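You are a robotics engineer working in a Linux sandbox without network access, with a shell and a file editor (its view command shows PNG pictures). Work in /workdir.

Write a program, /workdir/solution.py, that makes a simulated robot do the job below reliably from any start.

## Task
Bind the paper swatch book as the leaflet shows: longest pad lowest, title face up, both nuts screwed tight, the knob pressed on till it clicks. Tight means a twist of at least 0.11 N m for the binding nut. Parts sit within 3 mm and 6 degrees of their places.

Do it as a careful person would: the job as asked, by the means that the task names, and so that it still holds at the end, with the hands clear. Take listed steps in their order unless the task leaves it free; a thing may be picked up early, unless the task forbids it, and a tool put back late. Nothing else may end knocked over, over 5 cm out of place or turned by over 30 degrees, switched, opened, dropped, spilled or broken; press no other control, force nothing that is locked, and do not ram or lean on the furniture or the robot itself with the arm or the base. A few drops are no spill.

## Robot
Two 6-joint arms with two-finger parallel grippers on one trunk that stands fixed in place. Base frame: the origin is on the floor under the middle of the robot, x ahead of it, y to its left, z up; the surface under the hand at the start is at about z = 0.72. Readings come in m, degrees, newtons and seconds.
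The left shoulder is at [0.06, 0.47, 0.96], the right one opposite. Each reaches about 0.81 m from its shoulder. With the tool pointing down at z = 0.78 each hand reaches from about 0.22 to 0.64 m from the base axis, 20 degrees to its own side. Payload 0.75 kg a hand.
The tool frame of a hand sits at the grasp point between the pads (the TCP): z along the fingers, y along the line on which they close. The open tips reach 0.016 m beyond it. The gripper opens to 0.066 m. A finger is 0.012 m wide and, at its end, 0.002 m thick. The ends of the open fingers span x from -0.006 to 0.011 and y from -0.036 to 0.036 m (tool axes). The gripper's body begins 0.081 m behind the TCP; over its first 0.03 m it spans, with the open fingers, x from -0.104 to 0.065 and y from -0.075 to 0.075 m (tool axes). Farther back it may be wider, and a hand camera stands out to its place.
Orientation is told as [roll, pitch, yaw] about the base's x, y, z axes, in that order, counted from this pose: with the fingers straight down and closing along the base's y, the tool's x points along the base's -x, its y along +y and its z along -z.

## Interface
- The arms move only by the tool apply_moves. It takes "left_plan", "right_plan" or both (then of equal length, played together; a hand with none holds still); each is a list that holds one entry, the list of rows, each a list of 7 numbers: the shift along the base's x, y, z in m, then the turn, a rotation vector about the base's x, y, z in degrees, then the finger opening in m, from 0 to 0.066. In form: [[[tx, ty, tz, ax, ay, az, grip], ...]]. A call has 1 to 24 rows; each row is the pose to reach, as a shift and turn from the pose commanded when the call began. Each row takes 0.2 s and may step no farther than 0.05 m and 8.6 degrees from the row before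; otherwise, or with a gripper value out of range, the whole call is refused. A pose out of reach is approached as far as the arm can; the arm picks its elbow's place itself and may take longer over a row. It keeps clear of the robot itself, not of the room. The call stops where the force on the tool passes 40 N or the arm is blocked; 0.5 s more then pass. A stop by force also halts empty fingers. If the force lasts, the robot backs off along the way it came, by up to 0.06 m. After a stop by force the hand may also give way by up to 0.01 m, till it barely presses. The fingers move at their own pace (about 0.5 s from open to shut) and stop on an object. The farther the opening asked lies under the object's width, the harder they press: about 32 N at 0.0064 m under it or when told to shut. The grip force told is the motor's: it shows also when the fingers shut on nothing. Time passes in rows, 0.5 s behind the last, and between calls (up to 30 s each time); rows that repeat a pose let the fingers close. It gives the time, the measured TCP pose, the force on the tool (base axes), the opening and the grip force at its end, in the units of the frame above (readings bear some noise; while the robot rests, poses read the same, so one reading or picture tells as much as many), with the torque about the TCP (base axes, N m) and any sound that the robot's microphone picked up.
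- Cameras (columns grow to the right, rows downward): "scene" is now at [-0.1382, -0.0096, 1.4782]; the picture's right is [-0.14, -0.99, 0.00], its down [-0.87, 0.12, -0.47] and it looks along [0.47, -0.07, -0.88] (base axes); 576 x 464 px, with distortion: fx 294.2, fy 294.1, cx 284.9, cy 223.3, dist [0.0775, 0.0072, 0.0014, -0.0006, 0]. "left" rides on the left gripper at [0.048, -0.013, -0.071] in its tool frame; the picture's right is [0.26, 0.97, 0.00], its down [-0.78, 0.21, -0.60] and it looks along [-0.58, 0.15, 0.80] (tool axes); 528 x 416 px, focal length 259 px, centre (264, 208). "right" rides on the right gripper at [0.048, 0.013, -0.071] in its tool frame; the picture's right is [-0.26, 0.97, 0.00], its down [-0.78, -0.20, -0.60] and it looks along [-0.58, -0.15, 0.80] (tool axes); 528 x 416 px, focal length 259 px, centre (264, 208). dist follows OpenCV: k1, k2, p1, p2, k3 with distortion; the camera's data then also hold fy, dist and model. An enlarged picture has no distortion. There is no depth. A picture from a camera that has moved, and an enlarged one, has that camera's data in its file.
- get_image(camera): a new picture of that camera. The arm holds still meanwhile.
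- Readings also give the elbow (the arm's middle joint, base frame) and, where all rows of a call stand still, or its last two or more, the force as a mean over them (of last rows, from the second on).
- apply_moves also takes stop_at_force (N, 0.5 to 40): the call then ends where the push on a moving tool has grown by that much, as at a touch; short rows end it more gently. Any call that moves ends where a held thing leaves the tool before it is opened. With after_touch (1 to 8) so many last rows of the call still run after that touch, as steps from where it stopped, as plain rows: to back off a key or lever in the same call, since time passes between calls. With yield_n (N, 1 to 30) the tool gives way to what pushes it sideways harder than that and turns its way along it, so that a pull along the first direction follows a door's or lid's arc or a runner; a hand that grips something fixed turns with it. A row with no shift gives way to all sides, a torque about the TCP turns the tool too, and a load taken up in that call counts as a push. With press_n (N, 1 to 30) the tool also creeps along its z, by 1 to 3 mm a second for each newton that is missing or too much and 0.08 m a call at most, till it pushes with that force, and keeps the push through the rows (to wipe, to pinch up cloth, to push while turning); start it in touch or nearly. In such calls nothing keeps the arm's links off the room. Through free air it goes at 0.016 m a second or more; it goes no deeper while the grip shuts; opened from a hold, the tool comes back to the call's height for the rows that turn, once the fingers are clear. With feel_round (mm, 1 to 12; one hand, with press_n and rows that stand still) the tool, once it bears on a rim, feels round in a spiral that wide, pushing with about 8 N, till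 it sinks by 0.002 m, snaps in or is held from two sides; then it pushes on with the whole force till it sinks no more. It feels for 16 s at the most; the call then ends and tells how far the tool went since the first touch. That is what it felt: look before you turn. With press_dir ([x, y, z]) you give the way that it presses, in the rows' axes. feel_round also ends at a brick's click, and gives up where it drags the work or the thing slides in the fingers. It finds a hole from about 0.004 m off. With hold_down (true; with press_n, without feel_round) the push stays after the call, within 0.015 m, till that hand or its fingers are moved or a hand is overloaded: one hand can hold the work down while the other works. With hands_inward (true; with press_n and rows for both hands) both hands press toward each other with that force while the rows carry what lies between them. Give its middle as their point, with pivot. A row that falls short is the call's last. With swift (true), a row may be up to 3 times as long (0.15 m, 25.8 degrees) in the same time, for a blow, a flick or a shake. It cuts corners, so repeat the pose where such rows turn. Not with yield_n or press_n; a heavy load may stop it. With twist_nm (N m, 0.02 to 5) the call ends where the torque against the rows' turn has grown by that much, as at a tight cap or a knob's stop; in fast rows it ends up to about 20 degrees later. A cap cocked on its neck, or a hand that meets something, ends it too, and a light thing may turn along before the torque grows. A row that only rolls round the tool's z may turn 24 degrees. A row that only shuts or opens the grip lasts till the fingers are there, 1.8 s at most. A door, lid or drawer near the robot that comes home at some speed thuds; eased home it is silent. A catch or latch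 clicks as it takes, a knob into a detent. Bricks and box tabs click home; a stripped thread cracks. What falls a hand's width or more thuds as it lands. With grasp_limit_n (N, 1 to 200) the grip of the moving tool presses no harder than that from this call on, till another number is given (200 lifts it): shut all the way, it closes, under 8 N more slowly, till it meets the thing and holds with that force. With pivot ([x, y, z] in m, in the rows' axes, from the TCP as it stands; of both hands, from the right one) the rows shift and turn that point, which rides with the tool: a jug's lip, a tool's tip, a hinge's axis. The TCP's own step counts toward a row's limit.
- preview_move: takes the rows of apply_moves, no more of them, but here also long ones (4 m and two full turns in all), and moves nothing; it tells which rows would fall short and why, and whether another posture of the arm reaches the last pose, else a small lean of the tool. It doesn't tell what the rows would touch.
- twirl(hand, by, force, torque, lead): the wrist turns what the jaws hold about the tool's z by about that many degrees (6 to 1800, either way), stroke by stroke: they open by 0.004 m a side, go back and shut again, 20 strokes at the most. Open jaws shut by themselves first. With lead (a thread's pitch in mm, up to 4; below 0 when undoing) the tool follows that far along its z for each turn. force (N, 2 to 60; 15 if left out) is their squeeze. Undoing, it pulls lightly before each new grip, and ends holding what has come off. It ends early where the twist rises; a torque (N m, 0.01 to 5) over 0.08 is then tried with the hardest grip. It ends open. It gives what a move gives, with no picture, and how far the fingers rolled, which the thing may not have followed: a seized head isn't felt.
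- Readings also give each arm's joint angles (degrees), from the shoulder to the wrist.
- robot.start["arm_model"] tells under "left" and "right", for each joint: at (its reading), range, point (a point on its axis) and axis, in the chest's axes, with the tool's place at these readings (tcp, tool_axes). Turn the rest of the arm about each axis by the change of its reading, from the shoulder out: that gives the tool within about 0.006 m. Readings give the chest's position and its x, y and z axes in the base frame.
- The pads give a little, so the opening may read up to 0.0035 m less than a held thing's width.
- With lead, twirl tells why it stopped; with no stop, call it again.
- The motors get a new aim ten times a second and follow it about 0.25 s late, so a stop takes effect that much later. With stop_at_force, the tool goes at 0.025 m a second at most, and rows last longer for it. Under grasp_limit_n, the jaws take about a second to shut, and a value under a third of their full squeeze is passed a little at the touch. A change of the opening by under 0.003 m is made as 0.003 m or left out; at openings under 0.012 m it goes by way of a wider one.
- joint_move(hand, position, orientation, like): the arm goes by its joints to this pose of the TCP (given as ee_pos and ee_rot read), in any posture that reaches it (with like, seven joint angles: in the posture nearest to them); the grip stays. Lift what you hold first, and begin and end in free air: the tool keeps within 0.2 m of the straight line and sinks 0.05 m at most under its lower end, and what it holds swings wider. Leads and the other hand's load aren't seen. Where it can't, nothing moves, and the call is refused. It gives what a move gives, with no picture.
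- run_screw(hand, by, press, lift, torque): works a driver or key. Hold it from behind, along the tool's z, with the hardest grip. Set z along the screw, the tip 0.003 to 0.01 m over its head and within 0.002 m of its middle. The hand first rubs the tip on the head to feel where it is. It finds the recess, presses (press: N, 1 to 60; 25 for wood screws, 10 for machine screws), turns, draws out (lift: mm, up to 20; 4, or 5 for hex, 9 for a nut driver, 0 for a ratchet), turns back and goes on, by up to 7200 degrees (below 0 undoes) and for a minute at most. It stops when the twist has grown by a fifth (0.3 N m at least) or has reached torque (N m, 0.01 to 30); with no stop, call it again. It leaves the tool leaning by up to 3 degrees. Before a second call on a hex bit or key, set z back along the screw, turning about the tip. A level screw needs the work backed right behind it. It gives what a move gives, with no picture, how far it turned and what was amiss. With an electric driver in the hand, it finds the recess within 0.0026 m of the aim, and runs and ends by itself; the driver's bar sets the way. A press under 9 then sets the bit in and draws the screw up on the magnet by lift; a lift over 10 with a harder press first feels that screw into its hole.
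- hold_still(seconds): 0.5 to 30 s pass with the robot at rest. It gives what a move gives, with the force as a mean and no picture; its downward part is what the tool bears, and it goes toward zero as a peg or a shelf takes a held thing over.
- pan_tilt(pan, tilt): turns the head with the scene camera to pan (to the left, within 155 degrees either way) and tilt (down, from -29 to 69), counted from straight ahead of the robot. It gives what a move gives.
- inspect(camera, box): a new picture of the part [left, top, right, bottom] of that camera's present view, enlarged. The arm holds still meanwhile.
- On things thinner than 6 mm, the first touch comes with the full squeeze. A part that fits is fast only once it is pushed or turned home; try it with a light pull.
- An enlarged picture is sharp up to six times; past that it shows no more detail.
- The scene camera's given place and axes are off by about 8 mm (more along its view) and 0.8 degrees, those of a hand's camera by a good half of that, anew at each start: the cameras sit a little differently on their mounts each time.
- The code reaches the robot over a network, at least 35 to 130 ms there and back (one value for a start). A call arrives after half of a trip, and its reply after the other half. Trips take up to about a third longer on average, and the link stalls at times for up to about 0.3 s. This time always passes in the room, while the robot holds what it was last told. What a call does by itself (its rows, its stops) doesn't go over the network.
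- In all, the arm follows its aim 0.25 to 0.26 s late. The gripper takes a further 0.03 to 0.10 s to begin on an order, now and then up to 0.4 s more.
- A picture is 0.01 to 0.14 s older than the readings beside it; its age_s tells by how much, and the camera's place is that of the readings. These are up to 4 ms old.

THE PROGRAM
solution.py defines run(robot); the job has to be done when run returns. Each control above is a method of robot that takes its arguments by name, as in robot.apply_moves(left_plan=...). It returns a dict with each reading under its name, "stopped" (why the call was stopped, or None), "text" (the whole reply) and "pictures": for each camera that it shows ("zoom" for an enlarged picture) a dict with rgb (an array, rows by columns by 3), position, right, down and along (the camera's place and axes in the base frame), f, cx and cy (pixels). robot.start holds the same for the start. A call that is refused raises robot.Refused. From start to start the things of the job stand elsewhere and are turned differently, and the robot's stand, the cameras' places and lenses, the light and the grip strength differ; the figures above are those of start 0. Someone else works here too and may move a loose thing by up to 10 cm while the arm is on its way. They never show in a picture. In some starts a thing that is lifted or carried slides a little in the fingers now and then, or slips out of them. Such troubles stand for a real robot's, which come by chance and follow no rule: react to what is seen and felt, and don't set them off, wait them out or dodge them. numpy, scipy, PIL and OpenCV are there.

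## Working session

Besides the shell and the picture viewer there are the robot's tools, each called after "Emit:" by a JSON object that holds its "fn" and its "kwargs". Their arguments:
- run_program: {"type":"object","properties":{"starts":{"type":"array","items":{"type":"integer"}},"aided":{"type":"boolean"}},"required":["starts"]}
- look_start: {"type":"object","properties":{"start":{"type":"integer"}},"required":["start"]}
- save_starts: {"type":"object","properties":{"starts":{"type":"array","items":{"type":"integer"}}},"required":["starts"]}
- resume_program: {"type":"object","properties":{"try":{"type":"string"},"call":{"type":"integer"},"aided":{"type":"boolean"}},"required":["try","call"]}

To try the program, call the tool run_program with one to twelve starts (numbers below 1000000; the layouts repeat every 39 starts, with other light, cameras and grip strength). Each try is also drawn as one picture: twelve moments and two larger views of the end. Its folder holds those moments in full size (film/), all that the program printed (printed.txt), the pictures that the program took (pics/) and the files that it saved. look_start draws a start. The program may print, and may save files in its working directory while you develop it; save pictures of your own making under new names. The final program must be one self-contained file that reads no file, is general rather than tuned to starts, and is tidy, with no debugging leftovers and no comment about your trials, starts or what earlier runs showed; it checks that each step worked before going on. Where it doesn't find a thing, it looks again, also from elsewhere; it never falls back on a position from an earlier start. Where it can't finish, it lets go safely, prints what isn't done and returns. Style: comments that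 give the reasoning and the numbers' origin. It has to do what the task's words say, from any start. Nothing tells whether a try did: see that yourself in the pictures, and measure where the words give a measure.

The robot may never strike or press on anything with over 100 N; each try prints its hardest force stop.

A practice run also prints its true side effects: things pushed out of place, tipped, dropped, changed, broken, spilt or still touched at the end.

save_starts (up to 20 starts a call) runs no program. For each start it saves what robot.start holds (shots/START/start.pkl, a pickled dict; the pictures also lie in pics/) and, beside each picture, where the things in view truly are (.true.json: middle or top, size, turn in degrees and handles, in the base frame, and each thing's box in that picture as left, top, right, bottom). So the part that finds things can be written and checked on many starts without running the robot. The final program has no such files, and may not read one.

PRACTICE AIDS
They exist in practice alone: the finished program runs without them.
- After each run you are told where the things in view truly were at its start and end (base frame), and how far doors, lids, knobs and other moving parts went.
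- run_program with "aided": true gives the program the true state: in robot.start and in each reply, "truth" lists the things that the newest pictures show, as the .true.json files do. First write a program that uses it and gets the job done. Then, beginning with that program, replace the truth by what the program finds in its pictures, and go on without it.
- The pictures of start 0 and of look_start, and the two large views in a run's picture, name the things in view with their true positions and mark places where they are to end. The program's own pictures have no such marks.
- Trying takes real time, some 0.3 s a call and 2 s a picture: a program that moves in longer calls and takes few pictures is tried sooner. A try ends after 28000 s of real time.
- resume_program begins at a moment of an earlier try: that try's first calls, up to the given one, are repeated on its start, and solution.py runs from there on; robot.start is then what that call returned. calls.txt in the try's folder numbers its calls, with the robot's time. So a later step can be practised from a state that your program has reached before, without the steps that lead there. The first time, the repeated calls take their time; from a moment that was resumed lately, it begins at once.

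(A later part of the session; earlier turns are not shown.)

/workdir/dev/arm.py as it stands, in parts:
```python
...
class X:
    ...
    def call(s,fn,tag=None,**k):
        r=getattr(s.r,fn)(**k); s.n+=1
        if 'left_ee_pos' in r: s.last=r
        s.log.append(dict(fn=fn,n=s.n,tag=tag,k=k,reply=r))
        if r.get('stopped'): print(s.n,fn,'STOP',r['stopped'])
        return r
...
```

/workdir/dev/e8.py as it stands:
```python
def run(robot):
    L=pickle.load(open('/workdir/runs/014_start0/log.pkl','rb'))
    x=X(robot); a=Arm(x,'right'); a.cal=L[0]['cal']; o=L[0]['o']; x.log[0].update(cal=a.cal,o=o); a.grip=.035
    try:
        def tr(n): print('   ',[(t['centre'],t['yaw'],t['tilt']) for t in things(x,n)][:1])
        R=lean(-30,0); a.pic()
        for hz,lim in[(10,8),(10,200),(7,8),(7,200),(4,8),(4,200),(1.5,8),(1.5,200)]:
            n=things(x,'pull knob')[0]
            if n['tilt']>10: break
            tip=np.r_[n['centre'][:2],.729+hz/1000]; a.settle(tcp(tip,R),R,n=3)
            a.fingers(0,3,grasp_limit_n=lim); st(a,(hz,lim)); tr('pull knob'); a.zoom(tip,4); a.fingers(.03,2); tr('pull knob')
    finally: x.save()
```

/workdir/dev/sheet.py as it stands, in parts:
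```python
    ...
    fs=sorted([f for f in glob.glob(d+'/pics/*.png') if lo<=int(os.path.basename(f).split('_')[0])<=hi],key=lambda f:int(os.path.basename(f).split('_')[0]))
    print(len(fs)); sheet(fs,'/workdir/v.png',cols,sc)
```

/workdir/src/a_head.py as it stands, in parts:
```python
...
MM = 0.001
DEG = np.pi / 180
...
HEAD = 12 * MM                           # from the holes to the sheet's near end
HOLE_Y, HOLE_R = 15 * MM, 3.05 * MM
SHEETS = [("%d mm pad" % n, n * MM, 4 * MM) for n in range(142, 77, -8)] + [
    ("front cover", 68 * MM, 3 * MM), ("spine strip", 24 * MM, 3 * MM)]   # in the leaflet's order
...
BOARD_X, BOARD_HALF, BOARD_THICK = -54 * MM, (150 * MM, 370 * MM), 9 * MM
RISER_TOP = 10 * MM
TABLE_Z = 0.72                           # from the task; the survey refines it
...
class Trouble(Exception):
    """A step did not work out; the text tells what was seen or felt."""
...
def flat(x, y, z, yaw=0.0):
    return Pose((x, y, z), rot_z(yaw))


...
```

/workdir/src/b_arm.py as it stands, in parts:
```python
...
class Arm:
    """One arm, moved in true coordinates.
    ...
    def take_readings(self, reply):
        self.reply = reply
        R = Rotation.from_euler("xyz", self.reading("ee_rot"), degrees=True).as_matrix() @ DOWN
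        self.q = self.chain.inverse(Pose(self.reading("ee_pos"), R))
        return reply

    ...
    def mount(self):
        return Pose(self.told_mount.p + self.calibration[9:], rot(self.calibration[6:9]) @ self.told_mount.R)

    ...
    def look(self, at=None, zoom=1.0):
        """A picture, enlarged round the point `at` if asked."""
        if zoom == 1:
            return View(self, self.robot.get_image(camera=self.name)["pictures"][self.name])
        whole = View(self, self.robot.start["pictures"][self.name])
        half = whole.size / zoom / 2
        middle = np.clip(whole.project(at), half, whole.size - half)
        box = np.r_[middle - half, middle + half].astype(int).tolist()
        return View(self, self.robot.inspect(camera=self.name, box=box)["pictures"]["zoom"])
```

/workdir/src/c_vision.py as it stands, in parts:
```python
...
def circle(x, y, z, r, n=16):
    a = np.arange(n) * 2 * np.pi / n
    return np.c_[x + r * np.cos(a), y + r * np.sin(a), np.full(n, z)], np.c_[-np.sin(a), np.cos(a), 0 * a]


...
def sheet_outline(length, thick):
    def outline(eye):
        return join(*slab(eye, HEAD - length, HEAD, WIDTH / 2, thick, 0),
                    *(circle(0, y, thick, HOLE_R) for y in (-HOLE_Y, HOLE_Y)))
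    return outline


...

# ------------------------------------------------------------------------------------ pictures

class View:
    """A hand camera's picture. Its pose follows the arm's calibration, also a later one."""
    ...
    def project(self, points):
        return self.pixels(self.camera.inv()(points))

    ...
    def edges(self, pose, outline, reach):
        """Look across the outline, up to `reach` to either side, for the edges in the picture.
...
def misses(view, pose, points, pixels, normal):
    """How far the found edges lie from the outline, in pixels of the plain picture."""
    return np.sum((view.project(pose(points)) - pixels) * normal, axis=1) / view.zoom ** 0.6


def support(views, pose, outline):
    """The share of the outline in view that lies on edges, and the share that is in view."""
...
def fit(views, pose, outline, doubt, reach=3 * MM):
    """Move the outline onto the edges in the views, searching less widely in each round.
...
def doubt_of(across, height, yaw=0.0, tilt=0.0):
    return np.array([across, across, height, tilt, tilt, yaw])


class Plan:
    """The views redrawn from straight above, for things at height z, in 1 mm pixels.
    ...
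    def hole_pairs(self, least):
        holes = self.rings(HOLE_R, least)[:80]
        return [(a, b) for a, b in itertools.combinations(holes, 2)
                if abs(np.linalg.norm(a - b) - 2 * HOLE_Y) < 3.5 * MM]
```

Emit:
{"fn": "run_program", "kwargs": {"starts": [20,11,22,5,26,17], "aided": true}}

```text
start 20: the program ran to its end; ended at 36 s after 40 calls; force stops 0; side effects: none; picture: runs/018_start20/film.png
truly, at the start (base frame, m): swatch pad middle [0.391, 0.197, 0.741], turned -90.0 degrees; swatch pad middle [0.387, -0.159, 0.741], turned -90.0 degrees; swatch pad middle [0.383, -0.335, 0.741], turned -90.0 degrees; swatch pad middle [0.379, 0.285, 0.741], turned -90.0 degrees; swatch pad middle [0.375, 0.109, 0.741], turned -90.0 degrees; swatch pad middle [0.371, -0.247, 0.741], turned -90.0 degrees; swatch pad middle [0.553, 0.285, 0.741], turned -90.0 degrees; swatch pad middle [0.557, 0.109, 0.741], turned -90.0 degrees; swatch pad middle [0.561, -0.247, 0.741], turned -90.0 degrees; front cover middle [0.566, -0.159, 0.74], turned -90.0 degrees; spine strip middle [0.57, 0.197, 0.74], turned -90.0 degrees; binding nut middle [0.45, -0.079, 0.735], turned 150.0 degrees; binding nut middle [0.553, 0.039, 0.735], turned -134.0 degrees; pull knob middle [0.521, -0.076, 0.737], turned -100.0 degrees; posted back cover middle [0.44, -0.025, 0.758], turned -90.0 degrees; swatch kit board middle [0.46, -0.025, 0.729], turned -90.0 degrees
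truly, at the end (base frame, m): swatch pad middle [0.391, 0.197, 0.741], turned -90.0 degrees; swatch pad middle [0.387, -0.159, 0.741], turned -90.0 degrees; swatch pad middle [0.383, -0.335, 0.741], turned -90.0 degrees; swatch pad middle [0.379, 0.285, 0.741], turned -90.0 degrees; swatch pad middle [0.375, 0.109, 0.741], turned -90.0 degrees; swatch pad middle [0.371, -0.247, 0.741], turned -90.0 degrees; swatch pad middle [0.553, 0.285, 0.741], turned -90.0 degrees; swatch pad middle [0.557, 0.109, 0.741], turned -90.0 degrees; swatch pad middle [0.561, -0.247, 0.741], turned -90.0 degrees; front cover middle [0.566, -0.159, 0.74], turned -90.0 degrees; spine strip middle [0.57, 0.197, 0.74], turned -90.0 degrees; binding nut middle [0.45, -0.079, 0.735], turned 150.0 degrees; binding nut middle [0.553, 0.039, 0.735], turned -134.0 degrees; pull knob middle [0.521, -0.076, 0.737], turned -100.0 degrees; round stamp middle [0.51, -0.72, 0.736], turned -90.0 degrees; folded blue t-shirt middle [0.34, -0.797, 0.751], turned -89.0 degrees
truly, parts that move: embossing roller carrier plate slides from 0 (shut) to 250 (open) mm: 0 at the start, 0 to 0 on the way, 0 at the end

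start 11: the program ran to its end; ended at 34 s after 40 calls; force stops 0; side effects: none; picture: runs/018_start11/film.png
truly, at the start (base frame, m): swatch pad middle [0.341, 0.047, 0.741], turned -90.0 degrees; swatch pad middle [0.337, -0.309, 0.741], turned -90.0 degrees; swatch pad middle [0.333, -0.485, 0.741], turned -90.0 degrees; swatch pad middle [0.329, 0.135, 0.741], turned -90.0 degrees; swatch pad middle [0.325, -0.041, 0.741], turned -90.0 degrees; swatch pad middle [0.321, -0.397, 0.741], turned -90.0 degrees; swatch pad middle [0.503, 0.135, 0.741], turned -90.0 degrees; swatch pad middle [0.507, -0.041, 0.741], turned -90.0 degrees; swatch pad middle [0.511, -0.397, 0.741], turned -90.0 degrees; front cover middle [0.516, -0.309, 0.74], turned -90.0 degrees; spine strip middle [0.52, 0.047, 0.74], turned -90.0 degrees; binding nut middle [0.483, 0.026, 0.735], turned 30.0 degrees; binding nut middle [0.584, -0.072, 0.726], turned -131.0 degrees; pull knob middle [0.483, -0.525, 0.737], turned 120.0 degrees; posted back cover middle [0.39, -0.175, 0.758], turned -90.0 degrees; swatch kit board middle [0.41, -0.175, 0.729], turned -90.0 degrees
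truly, at the end (base frame, m): swatch pad middle [0.341, 0.047, 0.741], turned -90.0 degrees; swatch pad middle [0.337, -0.309, 0.741], turned -90.0 degrees; swatch pad middle [0.333, -0.485, 0.741], turned -90.0 degrees; swatch pad middle [0.329, 0.135, 0.741], turned -90.0 degrees; swatch pad middle [0.325, -0.041, 0.741], turned -90.0 degrees; swatch pad middle [0.321, -0.397, 0.741], turned -90.0 degrees; swatch pad middle [0.503, 0.135, 0.741], turned -90.0 degrees; swatch pad middle [0.507, -0.041, 0.741], turned -90.0 degrees; swatch pad middle [0.511, -0.397, 0.741], turned -90.0 degrees; front cover middle [0.516, -0.309, 0.74], turned -90.0 degrees; spine strip middle [0.52, 0.047, 0.74], turned -90.0 degrees; binding nut middle [0.483, 0.026, 0.735], turned 30.0 degrees; binding nut middle [0.584, -0.072, 0.726], turned -131.0 degrees; pull knob middle [0.483, -0.525, 0.737], turned 120.0 degrees; posted back cover middle [0.39, -0.175, 0.758], turned -90.0 degrees; swatch kit board middle [0.41, -0.175, 0.729], turned -90.0 degrees

start 22: the program ran to its end; ended at 34 s after 40 calls; force stops 0; side effects: none; picture: runs/018_start22/film.png
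truly, at the start (base frame, m): swatch pad middle [0.391, 0.097, 0.741], turned -90.0 degrees; swatch pad middle [0.387, -0.259, 0.741], turned -90.0 degrees; swatch pad middle [0.383, -0.435, 0.741], turned -90.0 degrees; swatch pad middle [0.379, 0.185, 0.741], turned -90.0 degrees; swatch pad middle [0.375, 0.009, 0.741], turned -90.0 degrees; swatch pad middle [0.371, -0.347, 0.741], turned -90.0 degrees; swatch pad middle [0.553, 0.185, 0.741], turned -90.0 degrees; swatch pad middle [0.557, 0.009, 0.741], turned -90.0 degrees; swatch pad middle [0.561, -0.347, 0.741], turned -90.0 degrees; front cover middle [0.566, -0.259, 0.74], turned -90.0 degrees; spine strip middle [0.57, 0.097, 0.74], turned -90.0 degrees; binding nut middle [0.679, -0.139, 0.726], turned -37.0 degrees; binding nut middle [0.539, -0.193, 0.735], turned 44.0 degrees; pull knob middle [0.49, -0.485, 0.737], turned -112.0 degrees; posted back cover middle [0.44, -0.125, 0.758], turned -90.0 degrees; swatch kit board middle [0.46, -0.125, 0.729], turned -90.0 degrees
truly, at the end (base frame, m): swatch pad middle [0.391, 0.097, 0.741], turned -90.0 degrees; swatch pad middle [0.387, -0.259, 0.741], turned -90.0 degrees; swatch pad middle [0.383, -0.435, 0.741], turned -90.0 degrees; swatch pad middle [0.379, 0.185, 0.741], turned -90.0 degrees; swatch pad middle [0.375, 0.009, 0.741], turned -90.0 degrees; swatch pad middle [0.371, -0.347, 0.741], turned -90.0 degrees; swatch pad middle [0.553, 0.185, 0.741], turned -90.0 degrees; swatch pad middle [0.557, 0.009, 0.741], turned -90.0 degrees; swatch pad middle [0.561, -0.347, 0.741], turned -90.0 degrees; front cover middle [0.566, -0.259, 0.74], turned -90.0 degrees; spine strip middle [0.57, 0.097, 0.74], turned -90.0 degrees; pull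 knob middle [0.49, -0.485, 0.737], turned -112.0 degrees; posted back cover middle [0.44, -0.125, 0.758], turned -90.0 degrees; swatch kit board middle [0.46, -0.125, 0.729], turned -90.0 degrees
truly, parts that move: embossing roller carrier plate slides from 0 (shut) to 250 (open) mm: 0 at the start, 0 to 0 on the way, 0 at the end

start 5: the program ran to its end; ended at 35 s after 40 calls; force stops 0; side effects: none; picture: runs/018_start5/film.png
truly, at the start (base frame, m): swatch pad middle [0.341, 0.147, 0.741], turned -90.0 degrees; swatch pad middle [0.337, -0.209, 0.741], turned -90.0 degrees; swatch pad middle [0.333, -0.385, 0.741], turned -90.0 degrees; swatch pad middle [0.329, 0.235, 0.741], turned -90.0 degrees; swatch pad middle [0.325, 0.059, 0.741], turned -90.0 degrees; swatch pad middle [0.321, -0.297, 0.741], turned -90.0 degrees; swatch pad middle [0.503, 0.235, 0.741], turned -90.0 degrees; swatch pad middle [0.507, 0.059, 0.741], turned -90.0 degrees; swatch pad middle [0.511, -0.297, 0.741], turned -90.0 degrees; front cover middle [0.516, -0.209, 0.74], turned -90.0 degrees; spine strip middle [0.52, 0.147, 0.74], turned -90.0 degrees; binding nut middle [0.593, 0.043, 0.726], turned 12.0 degrees; binding nut middle [0.65, -0.186, 0.726], turned -26.0 degrees; pull knob middle [0.41, -0.275, 0.737], turned -95.0 degrees; posted back cover middle [0.39, -0.075, 0.758], turned -90.0 degrees; swatch kit board middle [0.41, -0.075, 0.729], turned -90.0 degrees
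truly, at the end (base frame, m): swatch pad middle [0.341, 0.147, 0.741], turned -90.0 degrees; swatch pad middle [0.337, -0.209, 0.741], turned -90.0 degrees; swatch pad middle [0.333, -0.385, 0.741], turned -90.0 degrees; swatch pad middle [0.329, 0.235, 0.741], turned -90.0 degrees; swatch pad middle [0.325, 0.059, 0.741], turned -90.0 degrees; swatch pad middle [0.321, -0.297, 0.741], turned -90.0 degrees; swatch pad middle [0.503, 0.235, 0.741], turned -90.0 degrees; swatch pad middle [0.507, 0.059, 0.741], turned -90.0 degrees; swatch pad middle [0.511, -0.297, 0.741], turned -90.0 degrees; front cover middle [0.516, -0.209, 0.74], turned -90.0 degrees; spine strip middle [0.52, 0.147, 0.74], turned -90.0 degrees; binding nut middle [0.593, 0.043, 0.726], turned 12.0 degrees; binding nut middle [0.65, -0.186, 0.726], turned -26.0 degrees; pull knob middle [0.41, -0.275, 0.737], turned -95.0 degrees; posted back cover middle [0.39, -0.075, 0.758], turned -90.0 degrees; swatch kit board middle [0.41, -0.075, 0.729], turned -90.0 degrees
truly, parts that move: embossing roller carrier plate slides from 0 (shut) to 250 (open) mm: 0 at the start, 0 to 0 on the way, 0 at the end

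start 26: the program ran to its end; ended at 33 s after 40 calls; force stops 0; side effects: none; picture: runs/018_start26/film.png
truly, at the start (base frame, m): swatch pad middle [0.391, 0.197, 0.741], turned -90.0 degrees; swatch pad middle [0.387, -0.159, 0.741], turned -90.0 degrees; swatch pad middle [0.383, -0.335, 0.741], turned -90.0 degrees; swatch pad middle [0.379, 0.285, 0.741], turned -90.0 degrees; swatch pad middle [0.375, 0.109, 0.741], turned -90.0 degrees; swatch pad middle [0.371, -0.247, 0.741], turned -90.0 degrees; swatch pad middle [0.553, 0.285, 0.741], turned -90.0 degrees; swatch pad middle [0.557, 0.109, 0.741], turned -90.0 degrees; swatch pad middle [0.561, -0.247, 0.741], turned -90.0 degrees; front cover middle [0.566, -0.159, 0.74], turned -90.0 degrees; spine strip middle [0.57, 0.197, 0.74], turned -90.0 degrees; binding nut middle [0.645, 0.239, 0.726], turned 155.0 degrees; binding nut middle [0.597, -0.308, 0.735], turned -18.0 degrees; posted back cover middle [0.44, -0.025, 0.758], turned -90.0 degrees; swatch kit board middle [0.46, -0.025, 0.729], turned -90.0 degrees
truly, at the end (base frame, m): swatch pad middle [0.391, 0.197, 0.741], turned -90.0 degrees; swatch pad middle [0.387, -0.159, 0.741], turned -90.0 degrees; swatch pad middle [0.383, -0.335, 0.741], turned -90.0 degrees; swatch pad middle [0.379, 0.285, 0.741], turned -90.0 degrees; swatch pad middle [0.375, 0.109, 0.741], turned -90.0 degrees; swatch pad middle [0.371, -0.247, 0.741], turned -90.0 degrees; swatch pad middle [0.553, 0.285, 0.741], turned -90.0 degrees; swatch pad middle [0.557, 0.109, 0.741], turned -90.0 degrees; swatch pad middle [0.561, -0.247, 0.741], turned -90.0 degrees; front cover middle [0.566, -0.159, 0.74], turned -90.0 degrees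; spine strip middle [0.57, 0.197, 0.74], turned -90.0 degrees; binding nut middle [0.597, -0.308, 0.735], turned -18.0 degrees; pull knob middle [0.592, -0.417, 0.728], turned -164.0 degrees; round stamp middle [0.51, -0.72, 0.736], turned -90.0 degrees; folded blue t-shirt middle [0.34, -0.797, 0.751], turned -89.0 degrees
truly, parts that move: embossing roller carrier plate slides from 0 (shut) to 250 (open) mm: 0 at the start, 0 to 0 on the way, 0 at the end

start 17: the program ran to its end; ended at 33 s after 40 calls; force stops 0; side effects: none; picture: runs/018_start17/film.png
truly, at the start (base frame, m): swatch pad middle [0.341, 0.147, 0.741], turned -90.0 degrees; swatch pad middle [0.337, -0.209, 0.741], turned -90.0 degrees; swatch pad middle [0.333, -0.385, 0.741], turned -90.0 degrees; swatch pad middle [0.329, 0.235, 0.741], turned -90.0 degrees; swatch pad middle [0.325, 0.059, 0.741], turned -90.0 degrees; swatch pad middle [0.321, -0.297, 0.741], turned -90.0 degrees; swatch pad middle [0.503, 0.235, 0.741], turned -90.0 degrees; swatch pad middle [0.507, 0.059, 0.741], turned -90.0 degrees; swatch pad middle [0.511, -0.297, 0.741], turned -90.0 degrees; front cover middle [0.516, -0.209, 0.74], turned -90.0 degrees; spine strip middle [0.52, 0.147, 0.74], turned -90.0 degrees; binding nut middle [0.612, -0.105, 0.726], turned 168.0 degrees; binding nut middle [0.605, 0.066, 0.726], turned -74.0 degrees; pull knob middle [0.61, -0.164, 0.728], turned 113.0 degrees; posted back cover middle [0.39, -0.075, 0.758], turned -90.0 degrees; swatch kit board middle [0.41, -0.075, 0.729], turned -90.0 degrees
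truly, at the end (base frame, m): swatch pad middle [0.341, 0.147, 0.741], turned -90.0 degrees; swatch pad middle [0.337, -0.209, 0.741], turned -90.0 degrees; swatch pad middle [0.333, -0.385, 0.741], turned -90.0 degrees; swatch pad middle [0.329, 0.235, 0.741], turned -90.0 degrees; swatch pad middle [0.325, 0.059, 0.741], turned -90.0 degrees; swatch pad middle [0.321, -0.297, 0.741], turned -90.0 degrees; swatch pad middle [0.503, 0.235, 0.741], turned -90.0 degrees; swatch pad middle [0.507, 0.059, 0.741], turned -90.0 degrees; swatch pad middle [0.511, -0.297, 0.741], turned -90.0 degrees; front cover middle [0.516, -0.209, 0.74], turned -90.0 degrees; spine strip middle [0.52, 0.147, 0.74], turned -90.0 degrees; posted back cover middle [0.39, -0.075, 0.758], turned -90.0 degrees; swatch kit board middle [0.41, -0.075, 0.729], turned -90.0 degrees
truly, parts that move: embossing roller carrier plate slides from 0 (shut) to 250 (open) mm: 0 at the start, 0 to 0 on the way, 0 at the end
```

```bash
cd /workdir; cat > dev/replay.py <<'E'
import pickle,sys,glob,time
for f in sorted(glob.glob('/workdir/src/[a-y]_*.py')): exec(compile(open(f).read(),f,'exec'))
np.set_printoptions(precision=2,suppress=True,linewidth=200)
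class Fake:
    class Refused(Exception): pass
    def __init__(s,d):
        d=glob.glob('/workdir/runs/'+d+'*')[0] if not d.startswith('/') else d
        s.L=pickle.load(open(d+'/log.pkl','rb')); s.i=0
        for e in s.L:
            for p in e['reply'].get('pictures',{}).values(): p['rgb']=cv2.imdecode(p['rgb'],1)
        s.start=s.L[0]['reply']
    def __getattr__(s,fn):
        def call(**k):
            s.i+=1; e=s.L[s.i]; assert e['fn']==fn,(s.i,e['fn'],fn)
            if 'refused' in e: raise s.Refused(e['refused'])
            return e['reply']
        return call
def views_of(F,arms,upto=10**9):
    V=[]
    for i,e in enumerate(F.L[1:upto],1):
        r=e['reply']
        if 'left_ee_pos' in r:
            for a in arms.values(): a.take_readings(r)
        if e['fn'] in('get_image','inspect'):
            v=View(arms[e['k']['camera']],list(r['pictures'].values())[0]); v.n=i; v.truth=r.get('truth'); V.append(v)
    return V
def truth_of(F,upto=45):
    T={}
    for e in F.L[:upto]:
        for t in e['reply'].get('truth',[]): T[(t['name'],tuple(t['centre']))]=t
    return list(T.values())
def overlay(v,items,s=1):
    im=cv2.resize(v.rgb,None,fx=s,fy=s,interpolation=cv2.INTER_CUBIC)
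    for pose,ol in items:
        P,px,n,real=v.edges(pose,ol,.5*MM)
        if not len(P): continue
        ok=real&(np.abs(misses(v,pose,P,px,n))<.9)
        for u,k in zip(v.project(pose(P)),ok): cv2.circle(im,(int((u[0]*s-.5)*16),int((u[1]*s-.5)*16)),14,(0,255,0) if k else (255,0,255),-1,cv2.LINE_AA,4)
    return im
def save(ims,cols=3,name='/workdir/v.png'):
    h,w=ims[0].shape[:2]; W=np.zeros((h*((len(ims)+cols-1)//cols),w*min(cols,len(ims)),3),np.uint8)
    for i,m in enumerate(ims): W[h*(i//cols):h*(i//cols)+m.shape[0],w*(i%cols):w*(i%cols)+m.shape[1]]=m
    cv2.imwrite(name,W[...,::-1])
E
cat > src/d_survey.py <<'E'

# ------------------------------------------------------------------- calibrating, finding things

def on_plane(view, pixels, z):
    camera = view.camera
    rays = np.c_[(pixels - view.centre) / view.f, np.ones(len(pixels))] @ camera.R.T
    return camera.p + rays * ((z - camera.p[2]) / rays[:, 2:])


def calibrate(arms, views):
    """Fit both arms' calibration so that all views agree on the sheets' holes; gives the board's height."""
    level = TABLE_Z + BOARD_THICK + RISER_TOP + SHEETS[0][2]
    # What the task tells of the errors: degrees in the joints, 0.5 degrees and 5 mm in the mount.
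    doubt = np.r_[np.tile(np.r_[[2 * DEG] * 6, [0.4 * DEG] * 3, [4 * MM] * 3], 2), 5 * MM]

    def apply(x):
        arms[0].calibration, arms[1].calibration = x[:12].copy(), x[12:24].copy()
        return np.vstack([on_plane(view, pixels, level + x[24]) for view, pixels in sights]).reshape(-1, 2, 3)[..., :2]

    def residuals(x):
        holes = apply(x)
        apart = np.linalg.norm(holes[:, 0] - holes[:, 1], axis=1) - 2 * HOLE_Y
        scatter = holes - np.tensordot(same / same.sum(1, keepdims=True), holes, 1)
        return np.r_[scatter.ravel(), apart, 0.3 * MM * x / doubt] / MM

    x = np.zeros(25)
    for radii in ((40 * MM, 20 * MM), (8 * MM, 3 * MM)):
        sights = [(view, view.project(np.array(sorted(pair, key=lambda hole: hole[1] + 0.3 * hole[0]))))
                  for view in views for pair in Plan([view], level + x[24]).hole_pairs(0.5)]
        if len(sights) < 20:
            raise Trouble("too few sheets in view to calibrate the cameras by")
        for radius in radii:
            middles = apply(x).mean(1)
            same = np.linalg.norm(middles[:, None] - middles, axis=2) < radius
            x = least_squares(residuals, x, loss="soft_l1", f_scale=radius / MM / 15, x_scale=doubt, max_nfev=20).x
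        apply(x)
    return TABLE_Z + BOARD_THICK + x[24]

E
cat > dev/t1.py <<'E'
exec(open('/workdir/dev/replay.py').read())
for d in sys.argv[1:]:
    F=Fake(d); arms={h:Arm(F,h) for h in('left','right')}; V=views_of(F,arms,45); t0=time.time()
    z=calibrate(list(arms.values()),V); print(d,'z',round(z,5),'t',round(time.time()-t0,1))
    for a in arms.values(): print('  ',a.calibration[:9]/DEG,a.calibration[9:]/MM)
    T=[t for t in truth_of(F) if t['name'] in('swatch pad','front cover','spine strip')]
    for a in arms.values():
        E=[]
        for t in T:
            L=t['size'][1]; th=t['size'][2]; ol=sheet_outline(L,th); p0=flat(t['centre'][0]+L/2-HEAD,t['centre'][1],.739)
            for v in V:
                if v.arm is not a or v.camera.p[2]-.74>.35: continue
                if support([v],p0,ol)[1]<.9 or np.linalg.norm((v.camera.p-p0.p)[:2])>.25: continue
                p=fit([v],p0,ol,doubt_of(.01,.01,.1,.003),4*MM); E.append(np.r_[(p.p-p0.p)/MM,p.yaw/DEG,support([v],p,ol)[0]])
        E=np.array(E); print('  ',a.name,len(E),'med',np.median(E,0),'mad',1.48*np.median(np.abs(E-np.median(E,0)),0),'minsup',np.sort(E[:,4])[:3])
E
python3 dev/t1.py 018_start20 018_start11 018_start22 018_start5 018_start26 018_start17
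```

```text
018_start20 z 0.73127 t 8.6
   [ 0.33 -0.41 -0.01 -3.66  1.43  0.9   0.34  0.35 -0.02] [-3.6  -0.38  6.9 ]
   [ 1.95 -0.5  -0.04 -3.81 -2.07 -0.85 -0.56 -0.08 -0.01] [ 3.41 -4.45 -0.52]
   left 17 med [0.71 2.13 3.35 0.68 0.46] mad [1.43 2.4  2.99 0.2  0.22] minsup [0.28 0.31 0.31]
   right 18 med [0.82 3.34 3.37 0.86 0.51] mad [1.61 2.68 3.39 0.12 0.17] minsup [0.32 0.35 0.35]
018_start11 z 0.72871 t 8.5
   [ 0.94  0.15 -0.03 -1.31 -2.08  2.07  0.34  0.03 -0.06] [ 3.22  0.83 -3.78]
   [-0.34 -0.07 -0.06  0.06 -0.13 -2.39 -0.17  0.48 -0.03] [ 0.51 -4.86 -2.62]
   left 8 med [ 3.59 -2.87  1.07 -0.43  0.86] mad [0.75 1.95 4.8  0.26 0.12] minsup [0.46 0.49 0.66]
   right 17 med [ 2.4  -2.01 -0.4  -0.28  0.99] mad [1.37 0.57 0.85 0.06 0.01] minsup [0.69 0.72 0.88]
018_start22 z 0.7291 t 8.8
   [ 1.68  0.    0.09 -3.17 -0.9   4.93 -0.11  0.27 -0.04] [ 1.61 -4.55 -5.02]
   [ 0.04 -0.47  0.66 -0.82  0.48 -2.03  0.09 -0.24 -0.04] [-4.86 -1.52 -3.78]
   left 13 med [-1.74 -2.15 -0.72 -0.63  0.99] mad [1.45 1.16 1.39 0.07 0.01] minsup [0.86 0.89 0.94]
   right 12 med [-3.67 -2.04 -0.07 -0.21  1.  ] mad [0.64 0.41 0.64 0.07 0.  ] minsup [0.58 0.9  0.98]
018_start5 z 0.72849 t 9.0
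   [-0.37 -0.01  0.41  0.76  2.31 -0.65 -0.1   0.03  0.04] [ 2.51 -3.29 -0.16]
   [ 0.44 -0.69  1.14  0.04  0.08 -1.16  0.12 -0.31 -0.02] [-0.42 -5.26 -1.81]
   left 14 med [-0.01  1.13 -2.62  0.26  0.63] mad [1.43 0.98 3.24 0.08 0.05] minsup [0.39 0.46 0.53]
   right 16 med [-0.74  2.62 -0.32  0.52  0.62] mad [0.92 0.96 1.98 0.08 0.04] minsup [0.49 0.53 0.6 ]
018_start26 z 0.73017 t 10.3
   [-0.24 -0.09  0.11  0.13 -2.28  5.29  0.05 -0.15 -0.07] [-0.93  4.19 -7.09]
   [-0.05 -0.16  0.12 -0.04 -2.43  3.93 -0.35  0.21  0.03] [-3.4   1.76  5.57]
   left 17 med [0.78 1.15 1.57 0.16 0.62] mad [1.76 0.77 2.67 0.1  0.09] minsup [0.27 0.34 0.4 ]
   right 19 med [-0.5  -1.22  0.64 -0.06  0.6 ] mad [1.26 1.04 2.02 0.05 0.08] minsup [0.35 0.42 0.47]
018_start17 z 0.73053 t 8.4
   [ 0.04 -0.72  0.27  1.93 -0.87 -0.87 -0.12 -0.08  0.04] [ 0.74 -2.29 10.31]
   [-1.1  -0.53  0.74  1.31  1.06 -0.42 -0.39  0.32 -0.03] [-1.58  1.45  2.05]
   left 17 med [ 0.14 -0.39  1.37 -0.5   0.47] mad [1.39 1.97 2.08 0.46 0.09] minsup [0.37 0.37 0.41]
   right 16 med [-1.04 -3.91  3.92 -0.74  0.69] mad [2.84 1.67 2.73 0.08 0.12] minsup [0.42 0.5  0.61]
```

```bash
cd /workdir && ls && wc -l src/* dev/* && ls runs
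```

```text
dev
m1.png
mont.py
pics
runs
shots
solution.py
src
start0
truthtab.py
tt.txt
v.png
v1.png
v2.png
   127 src/a_head.py
   161 src/b_arm.py
   250 src/c_vision.py
    38 src/d_survey.py
    23 src/z_dev.py
    12 dev/a2.py
    15 dev/a3.py
    10 dev/a4.py
    14 dev/a5.py
     6 dev/a6.py
    10 dev/a7.py
    13 dev/a8.py
    92 dev/arm.py
    12 dev/b1.py
    13 dev/b2.py
    15 dev/b3.py
    53 dev/ctl.py
   115 dev/devcal.py
    23 dev/e1.py
    19 dev/e2.py
    24 dev/e3.py
    13 dev/e4.py
    15 dev/e5.py
    24 dev/e6.py
    36 dev/e7.py
    12 dev/e8.py
    11 dev/e9.py
    17 dev/g1.py
     9 dev/g2.pkl
    71 dev/g2.py
    12 dev/g3.py
  2913 dev/g4.pkl
    27 dev/g4.py
    25 dev/g5.py
    24 dev/kin.py
    43 dev/replay.py
    13 dev/sheet.py
    15 dev/t1.py
    43 dev/vis.py
    38 dev/xlib.py
  4406 total
002_start1
004_start0
005_start0
006_start0
007_start1
007_start10
007_start20
007_start9
008_start9
009_start9
010_start9
011_start10
012_start0
013_start0
014_start0
015_start0
016_start0
017_start20
018_start11
018_start17
018_start20
018_start22
018_start26
018_start5
```

```bash
cd /workdir && cat src/a_head.py src/b_arm.py
```

```text
"""Bind the paper swatch book.

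The hand cameras survey the kit, and the same pictures calibrate both arms. The right hand then
threads the pads (longest first), the front cover and the spine strip onto the posts, screws both
nuts tight and presses the knob on. What it cannot reach is first ferried to a free spot.
Lengths are in m and angles in radians unless a name or a comment says otherwise.
"""
import itertools

import cv2
import numpy as np
from scipy.ndimage import gaussian_filter1d, maximum_filter
from scipy.optimize import least_squares
from scipy.spatial.transform import Rotation

MM = 0.001
DEG = np.pi / 180
UP = np.array([0.0, 0.0, 1.0])

# The kit's sizes, measured in hand camera pictures. Where the parts lie is always looked up.
WIDTH = 52 * MM                          # of every sheet
HEAD = 12 * MM                           # from the holes to the sheet's near end
HOLE_Y, HOLE_R = 15 * MM, 3.05 * MM
SHEETS = [("%d mm pad" % n, n * MM, 4 * MM) for n in range(142, 77, -8)] + [
    ("front cover", 68 * MM, 3 * MM), ("spine strip", 24 * MM, 3 * MM)]   # in the leaflet's order
BACK_LENGTH, BACK_TOP = 172 * MM, 8 * MM
POST_TOP, PIN_TOP, PIN_X = 57 * MM, 16 * MM, -148 * MM
JIG_X, JIG_HALF, JIG_TOP = -74 * MM, (98.2 * MM, 38.6 * MM), 4.5 * MM
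BOARD_X, BOARD_HALF, BOARD_THICK = -54 * MM, (150 * MM, 370 * MM), 9 * MM
RISER_TOP = 10 * MM
TABLE_Z = 0.72                           # from the task; the survey refines it
# Round parts as (radius, height) from the foot upward.
NUT = MM * np.array([(7.9, 0), (7.9, 13)])
KNOB_NECK = MM * np.array([(7.4, 0), (7.4, 9.5)])
KNOB_HEAD = MM * np.array([(7.4, 9.5), (8.5, 11.3), (9, 13.3), (8.8, 15.2), (8, 16.4), (6, 17)])
NUT_BORE = 3.3 * MM

# The gripper, from the task's figures and the fingers' outline in the hand cameras.
TIP = 16 * MM                            # from the TCP to the fingertips
TIP_HALF = 6.5 * MM                      # half of a fingertip's width
OPEN = 66 * MM
DOWN = np.diag([-1.0, 1.0, -1.0])        # the tool's axes at roll = pitch = yaw = 0


class Trouble(Exception):
    """A step did not work out; the text tells what was seen or felt."""


# ---------------------------------------------------------------------------------- geometry

def rot_x(a):
    return np.array([[1, 0, 0], [0, np.cos(a), -np.sin(a)], [0, np.sin(a), np.cos(a)]])


def rot_y(a):
    return np.array([[np.cos(a), 0, np.sin(a)], [0, 1, 0], [-np.sin(a), 0, np.cos(a)]])


def rot_z(a):
    return np.array([[np.cos(a), -np.sin(a), 0], [np.sin(a), np.cos(a), 0], [0, 0, 1]])


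def rot(vector):
    return cv2.Rodrigues(np.asarray(vector, float))[0]


def rotvec(matrix):
    return Rotation.from_matrix(matrix).as_rotvec()


def unit(v):
    return v / np.maximum(np.linalg.norm(v, axis=-1, keepdims=True), 1e-12)


class Pose:
    """A rigid motion. `a @ b` chains two of them, `a(points)` moves points."""

    def __init__(self, p=(0, 0, 0), R=np.eye(3)):
        self.p, self.R = np.array(p, float), R

    def __matmul__(self, other):
        return Pose(self(other.p), self.R @ other.R)

    def __call__(self, points):
        return np.asarray(points) @ self.R.T + self.p

    def inv(self):
        return Pose(-self.p @ self.R, self.R.T)

    def shifted(self, by):
        return Pose(self.p + by, self.R)

    def raised(self, by):
        return self.shifted(by * UP)

    @property
    def yaw(self):
        return np.arctan2(self.R[1, 0], self.R[0, 0])

    @property
    def tilt(self):
        return np.arccos(np.clip(self.R[2, 2], -1, 1))


def flat(x, y, z, yaw=0.0):
    return Pose((x, y, z), rot_z(yaw))


def hand_pose(tips, heading, lean, camera_ahead=True):
    """The tool with its fingertips at `tips`, leaning so that it points toward `heading`.

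    The fingers close level and across the heading. With the camera ahead, a lean of about 30
    degrees lets it look straight down on what the fingers hold.
    """
    R = rot_z(heading) @ rot_y(-lean) @ rot_z(np.pi * camera_ahead) @ DOWN
    return Pose(np.asarray(tips) - TIP * R[:, 2], R)


def tips_of(tool):
    return tool((0, 0, TIP))


def finger_points(opening, side, depths):
    """Corners of a finger's cross-sections at these depths behind its tip (tool frame)."""
    return np.array([(x, side * (opening / 2 + y), TIP - d) for d in depths
                     for x in (-6 * MM, 7.5 * MM + 0.27 * d) for y in (0, 2 * MM + 0.42 * d)])


# -------------------------------------------------------------------------------------- arms

class Chain:
    """Closed-form kinematics of an arm: waist, shoulder, elbow and a spherical wrist."""
    JOINTS = [0, 1, 3, 4, 5, 6]          # the third of the seven readings is a fixed joint
    FLANGE = rot_y(-np.pi / 2) @ DOWN

    def __init__(self, model, chest):
        points = np.array(model["point"]) + chest
        upper = points[3] - points[1]
        self.shoulder = points[1]
        self.mirror = np.sign(model["axis"][0][2])       # the left arm's roll joints count back
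        self.upper = np.linalg.norm(upper)
        self.crook = np.arccos(upper[2] / self.upper) - model["at"][1] * DEG
        self.fore = np.linalg.norm(points[5] - points[3])
        self.hand = np.linalg.norm(model["tcp"] + chest - points[5])
        self.range = np.array(model["range"])[self.JOINTS] * DEG

    def forward(self, q):
        waist = rot_z(self.mirror * q[0])
        fore = waist @ rot_y(q[1] + q[2] - np.pi / 2)
        R = fore @ rot_x(self.mirror * q[3]) @ rot_y(q[4]) @ rot_x(self.mirror * q[5]) @ self.FLANGE
        elbow = self.shoulder + self.upper * (waist @ rot_y(q[1] + self.crook))[:, 2]
        return Pose(elbow + self.fore * fore[:, 0] + self.hand * R[:, 2], R)

    def wrist(self, tool):
        return tool.p - self.hand * tool.R[:, 2] - self.shoulder

    def inverse(self, tool):
        """The elbow-up joint angles for this pose; of a stretched arm if it is too far."""
        w = self.wrist(tool)
        d = min(np.linalg.norm(w), self.upper + self.fore - 1e-6)
        waist = np.arctan2(w[1], w[0])
        pitch = (np.arccos(unit(w)[2])
                 - np.arccos((self.upper ** 2 + d * d - self.fore ** 2) / (2 * self.upper * d)))
        bend = np.arccos((d * d - self.upper ** 2 - self.fore ** 2) / (2 * self.upper * self.fore))
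        M = (rot_z(waist) @ rot_y(pitch + bend - np.pi / 2)).T @ tool.R @ self.FLANGE.T
        return np.array([self.mirror * waist, pitch - self.crook, bend + self.crook,
                         self.mirror * np.arctan2(M[1, 0], -M[2, 0]), np.arccos(np.clip(M[0, 0], -1, 1)),
                         self.mirror * np.arctan2(M[0, 1], M[0, 2])])


class Arm:
    """One arm, moved in true coordinates.

    Two errors are made up for. The readings are off by an offset in each joint, and the camera
    sits off its told place: `calibration` holds both. And each soft joint rests behind its
    command, by one lag after moving up and by another after moving down: `lag` learns these.
    """

    def __init__(self, robot, name):
        self.robot, self.name = robot, name
        self.chain = Chain(robot.start["arm_model"][name], np.array(robot.start["chest position"]))
        self.side = -self.chain.mirror                   # +1 for the left arm
        self.calibration = np.zeros(12)                  # joint offsets, camera turn, camera shift
        self.lag = DEG * np.array([[-0.25, -1.6, -0.95, -0.2, -0.2, -0.38],      # typical values
                                   [0.25, -0.35, -0.05, 0.1, 0.05, 0.36]])
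        self.opening = OPEN
        self.take_readings(robot.start)
        self.command = self.q
        picture = robot.start["pictures"][name]
        u, _, v = np.linalg.svd(np.array([picture[k] for k in ("right", "down", "along")]).T)
        self.told_mount = self.chain.forward(self.q).inv() @ Pose(picture["position"], u @ v)

    def take_readings(self, reply):
        self.reply = reply
        R = Rotation.from_euler("xyz", self.reading("ee_rot"), degrees=True).as_matrix() @ DOWN
        self.q = self.chain.inverse(Pose(self.reading("ee_pos"), R))
        return reply

    def reading(self, key):
        return self.reply[self.name + "_" + key]

    def tool_at(self, q):
        return self.chain.forward(q + self.calibration[:6])

    @property
    def tool(self):
        return self.tool_at(self.q)

    @property
    def mount(self):
        return Pose(self.told_mount.p + self.calibration[9:], rot(self.calibration[6:9]) @ self.told_mount.R)

    def joints_for(self, tool):
        return self.chain.inverse(tool) - self.calibration[:6]

    def reaches(self, tool):
        """Within the joints' ranges, with room for the lag, and clear of both singular postures."""
        q = self.joints_for(tool)
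        margin = DEG * np.array([3, 2, 0, 50, 3, 2.5])
        return bool(np.all(q > self.chain.range[:, 0] + margin) and np.all(q < self.chain.range[:, 1] - margin)
                    and q[2] - self.chain.crook > 20 * DEG and q[4] > 7 * DEG)

    def aim(self, q, coming_from):
        """The command under which the joints come to rest at q."""
        way = np.clip((q - coming_from) / (0.1 * DEG), -1, 1)
        return q + self.lag.mean(0) + way * (self.lag[1] - self.lag[0]) / 2

    def go(self, tool, free=True):
        """Move by the joints. In `free` air the move also tells how far each joint lags."""
        before, command = self.q, self.aim(self.joints_for(tool), self.q)
        pose = self.chain.forward(command)
        self.take_readings(self.robot.joint_move(
            hand=self.name, position=pose.p.tolist(), like=np.insert(command / DEG, 2, 0).tolist(),
            orientation=Rotation.from_matrix(pose.R @ DOWN).as_euler("xyz", degrees=True).tolist()))
        self.command = command
        if free and not self.reply["stopped"]:
            for lag, moved in zip(self.lag, (self.q < before - 0.15 * DEG, self.q > before + 0.15 * DEG)):
                # The two wrist rolls stand in for each other, so their lags cannot be told apart.
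                lag += moved * [0.25, 0.5, 0.3, 0, 0.15, 0] * np.clip(command - self.q - lag, -DEG, DEG)
        return self.reply

    def settle(self, tool, across=0.6 * MM, height=0.8 * MM, tries=8):
        """Repeat a move, which scatters by about 0.5 mm, till the fingertips are where they should be."""
        for attempt in range(tries):
            self.go(tool)
            miss = tips_of(self.tool) - tips_of(tool)
            slack = 1 + 0.15 * attempt
            if np.linalg.norm(miss[:2]) < across * slack and abs(miss[2]) < height * slack:
                break

    def play(self, commands, **options):
        """Send joint commands as rows. Rows count from the last command, so that is kept track of."""
        for first in range(0, len(commands), 24):
            start, rows = self.chain.forward(self.command), []
            for self.command in commands[first:first + 24]:
                pose = self.chain.forward(self.command)
                rows.append([*(pose.p - start.p), *(rotvec(pose.R @ start.R.T) / DEG), self.opening])
            self.take_readings(self.robot.apply_moves(**{self.name + "_plan": [np.array(rows).tolist()]}, **options))
            if self.reply["stopped"]:
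                self.command = self.q
                break
        return self.reply

    def follow(self, tools, **options):
        path = [self.q] + [self.joints_for(tool) for tool in tools]
        return self.play([self.aim(b, b + (a - b) * len(tools)) for a, b in zip(path, path[1:])], **options)

    def slide(self, by, step=10 * MM):
        """Shift the tool along a straight line."""
        tool, n = self.tool, int(np.ceil(np.linalg.norm(by) / step))
        return self.follow([tool.shifted(np.asarray(by) * (i + 1) / n) for i in range(n)])

    def fingers(self, opening, limit=200):
        """Open or shut the fingers; gives the opening that they reach."""
        self.opening = opening
        self.play([self.command] * 2, grasp_limit_n=limit)
        return self.reading("grip_width")

    def look(self, at=None, zoom=1.0):
        """A picture, enlarged round the point `at` if asked."""
        if zoom == 1:
            return View(self, self.robot.get_image(camera=self.name)["pictures"][self.name])
        whole = View(self, self.robot.start["pictures"][self.name])
        half = whole.size / zoom / 2
        middle = np.clip(whole.project(at), half, whole.size - half)
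        box = np.r_[middle - half, middle + half].astype(int).tolist()
        return View(self, self.robot.inspect(camera=self.name, box=box)["pictures"]["zoom"])
```

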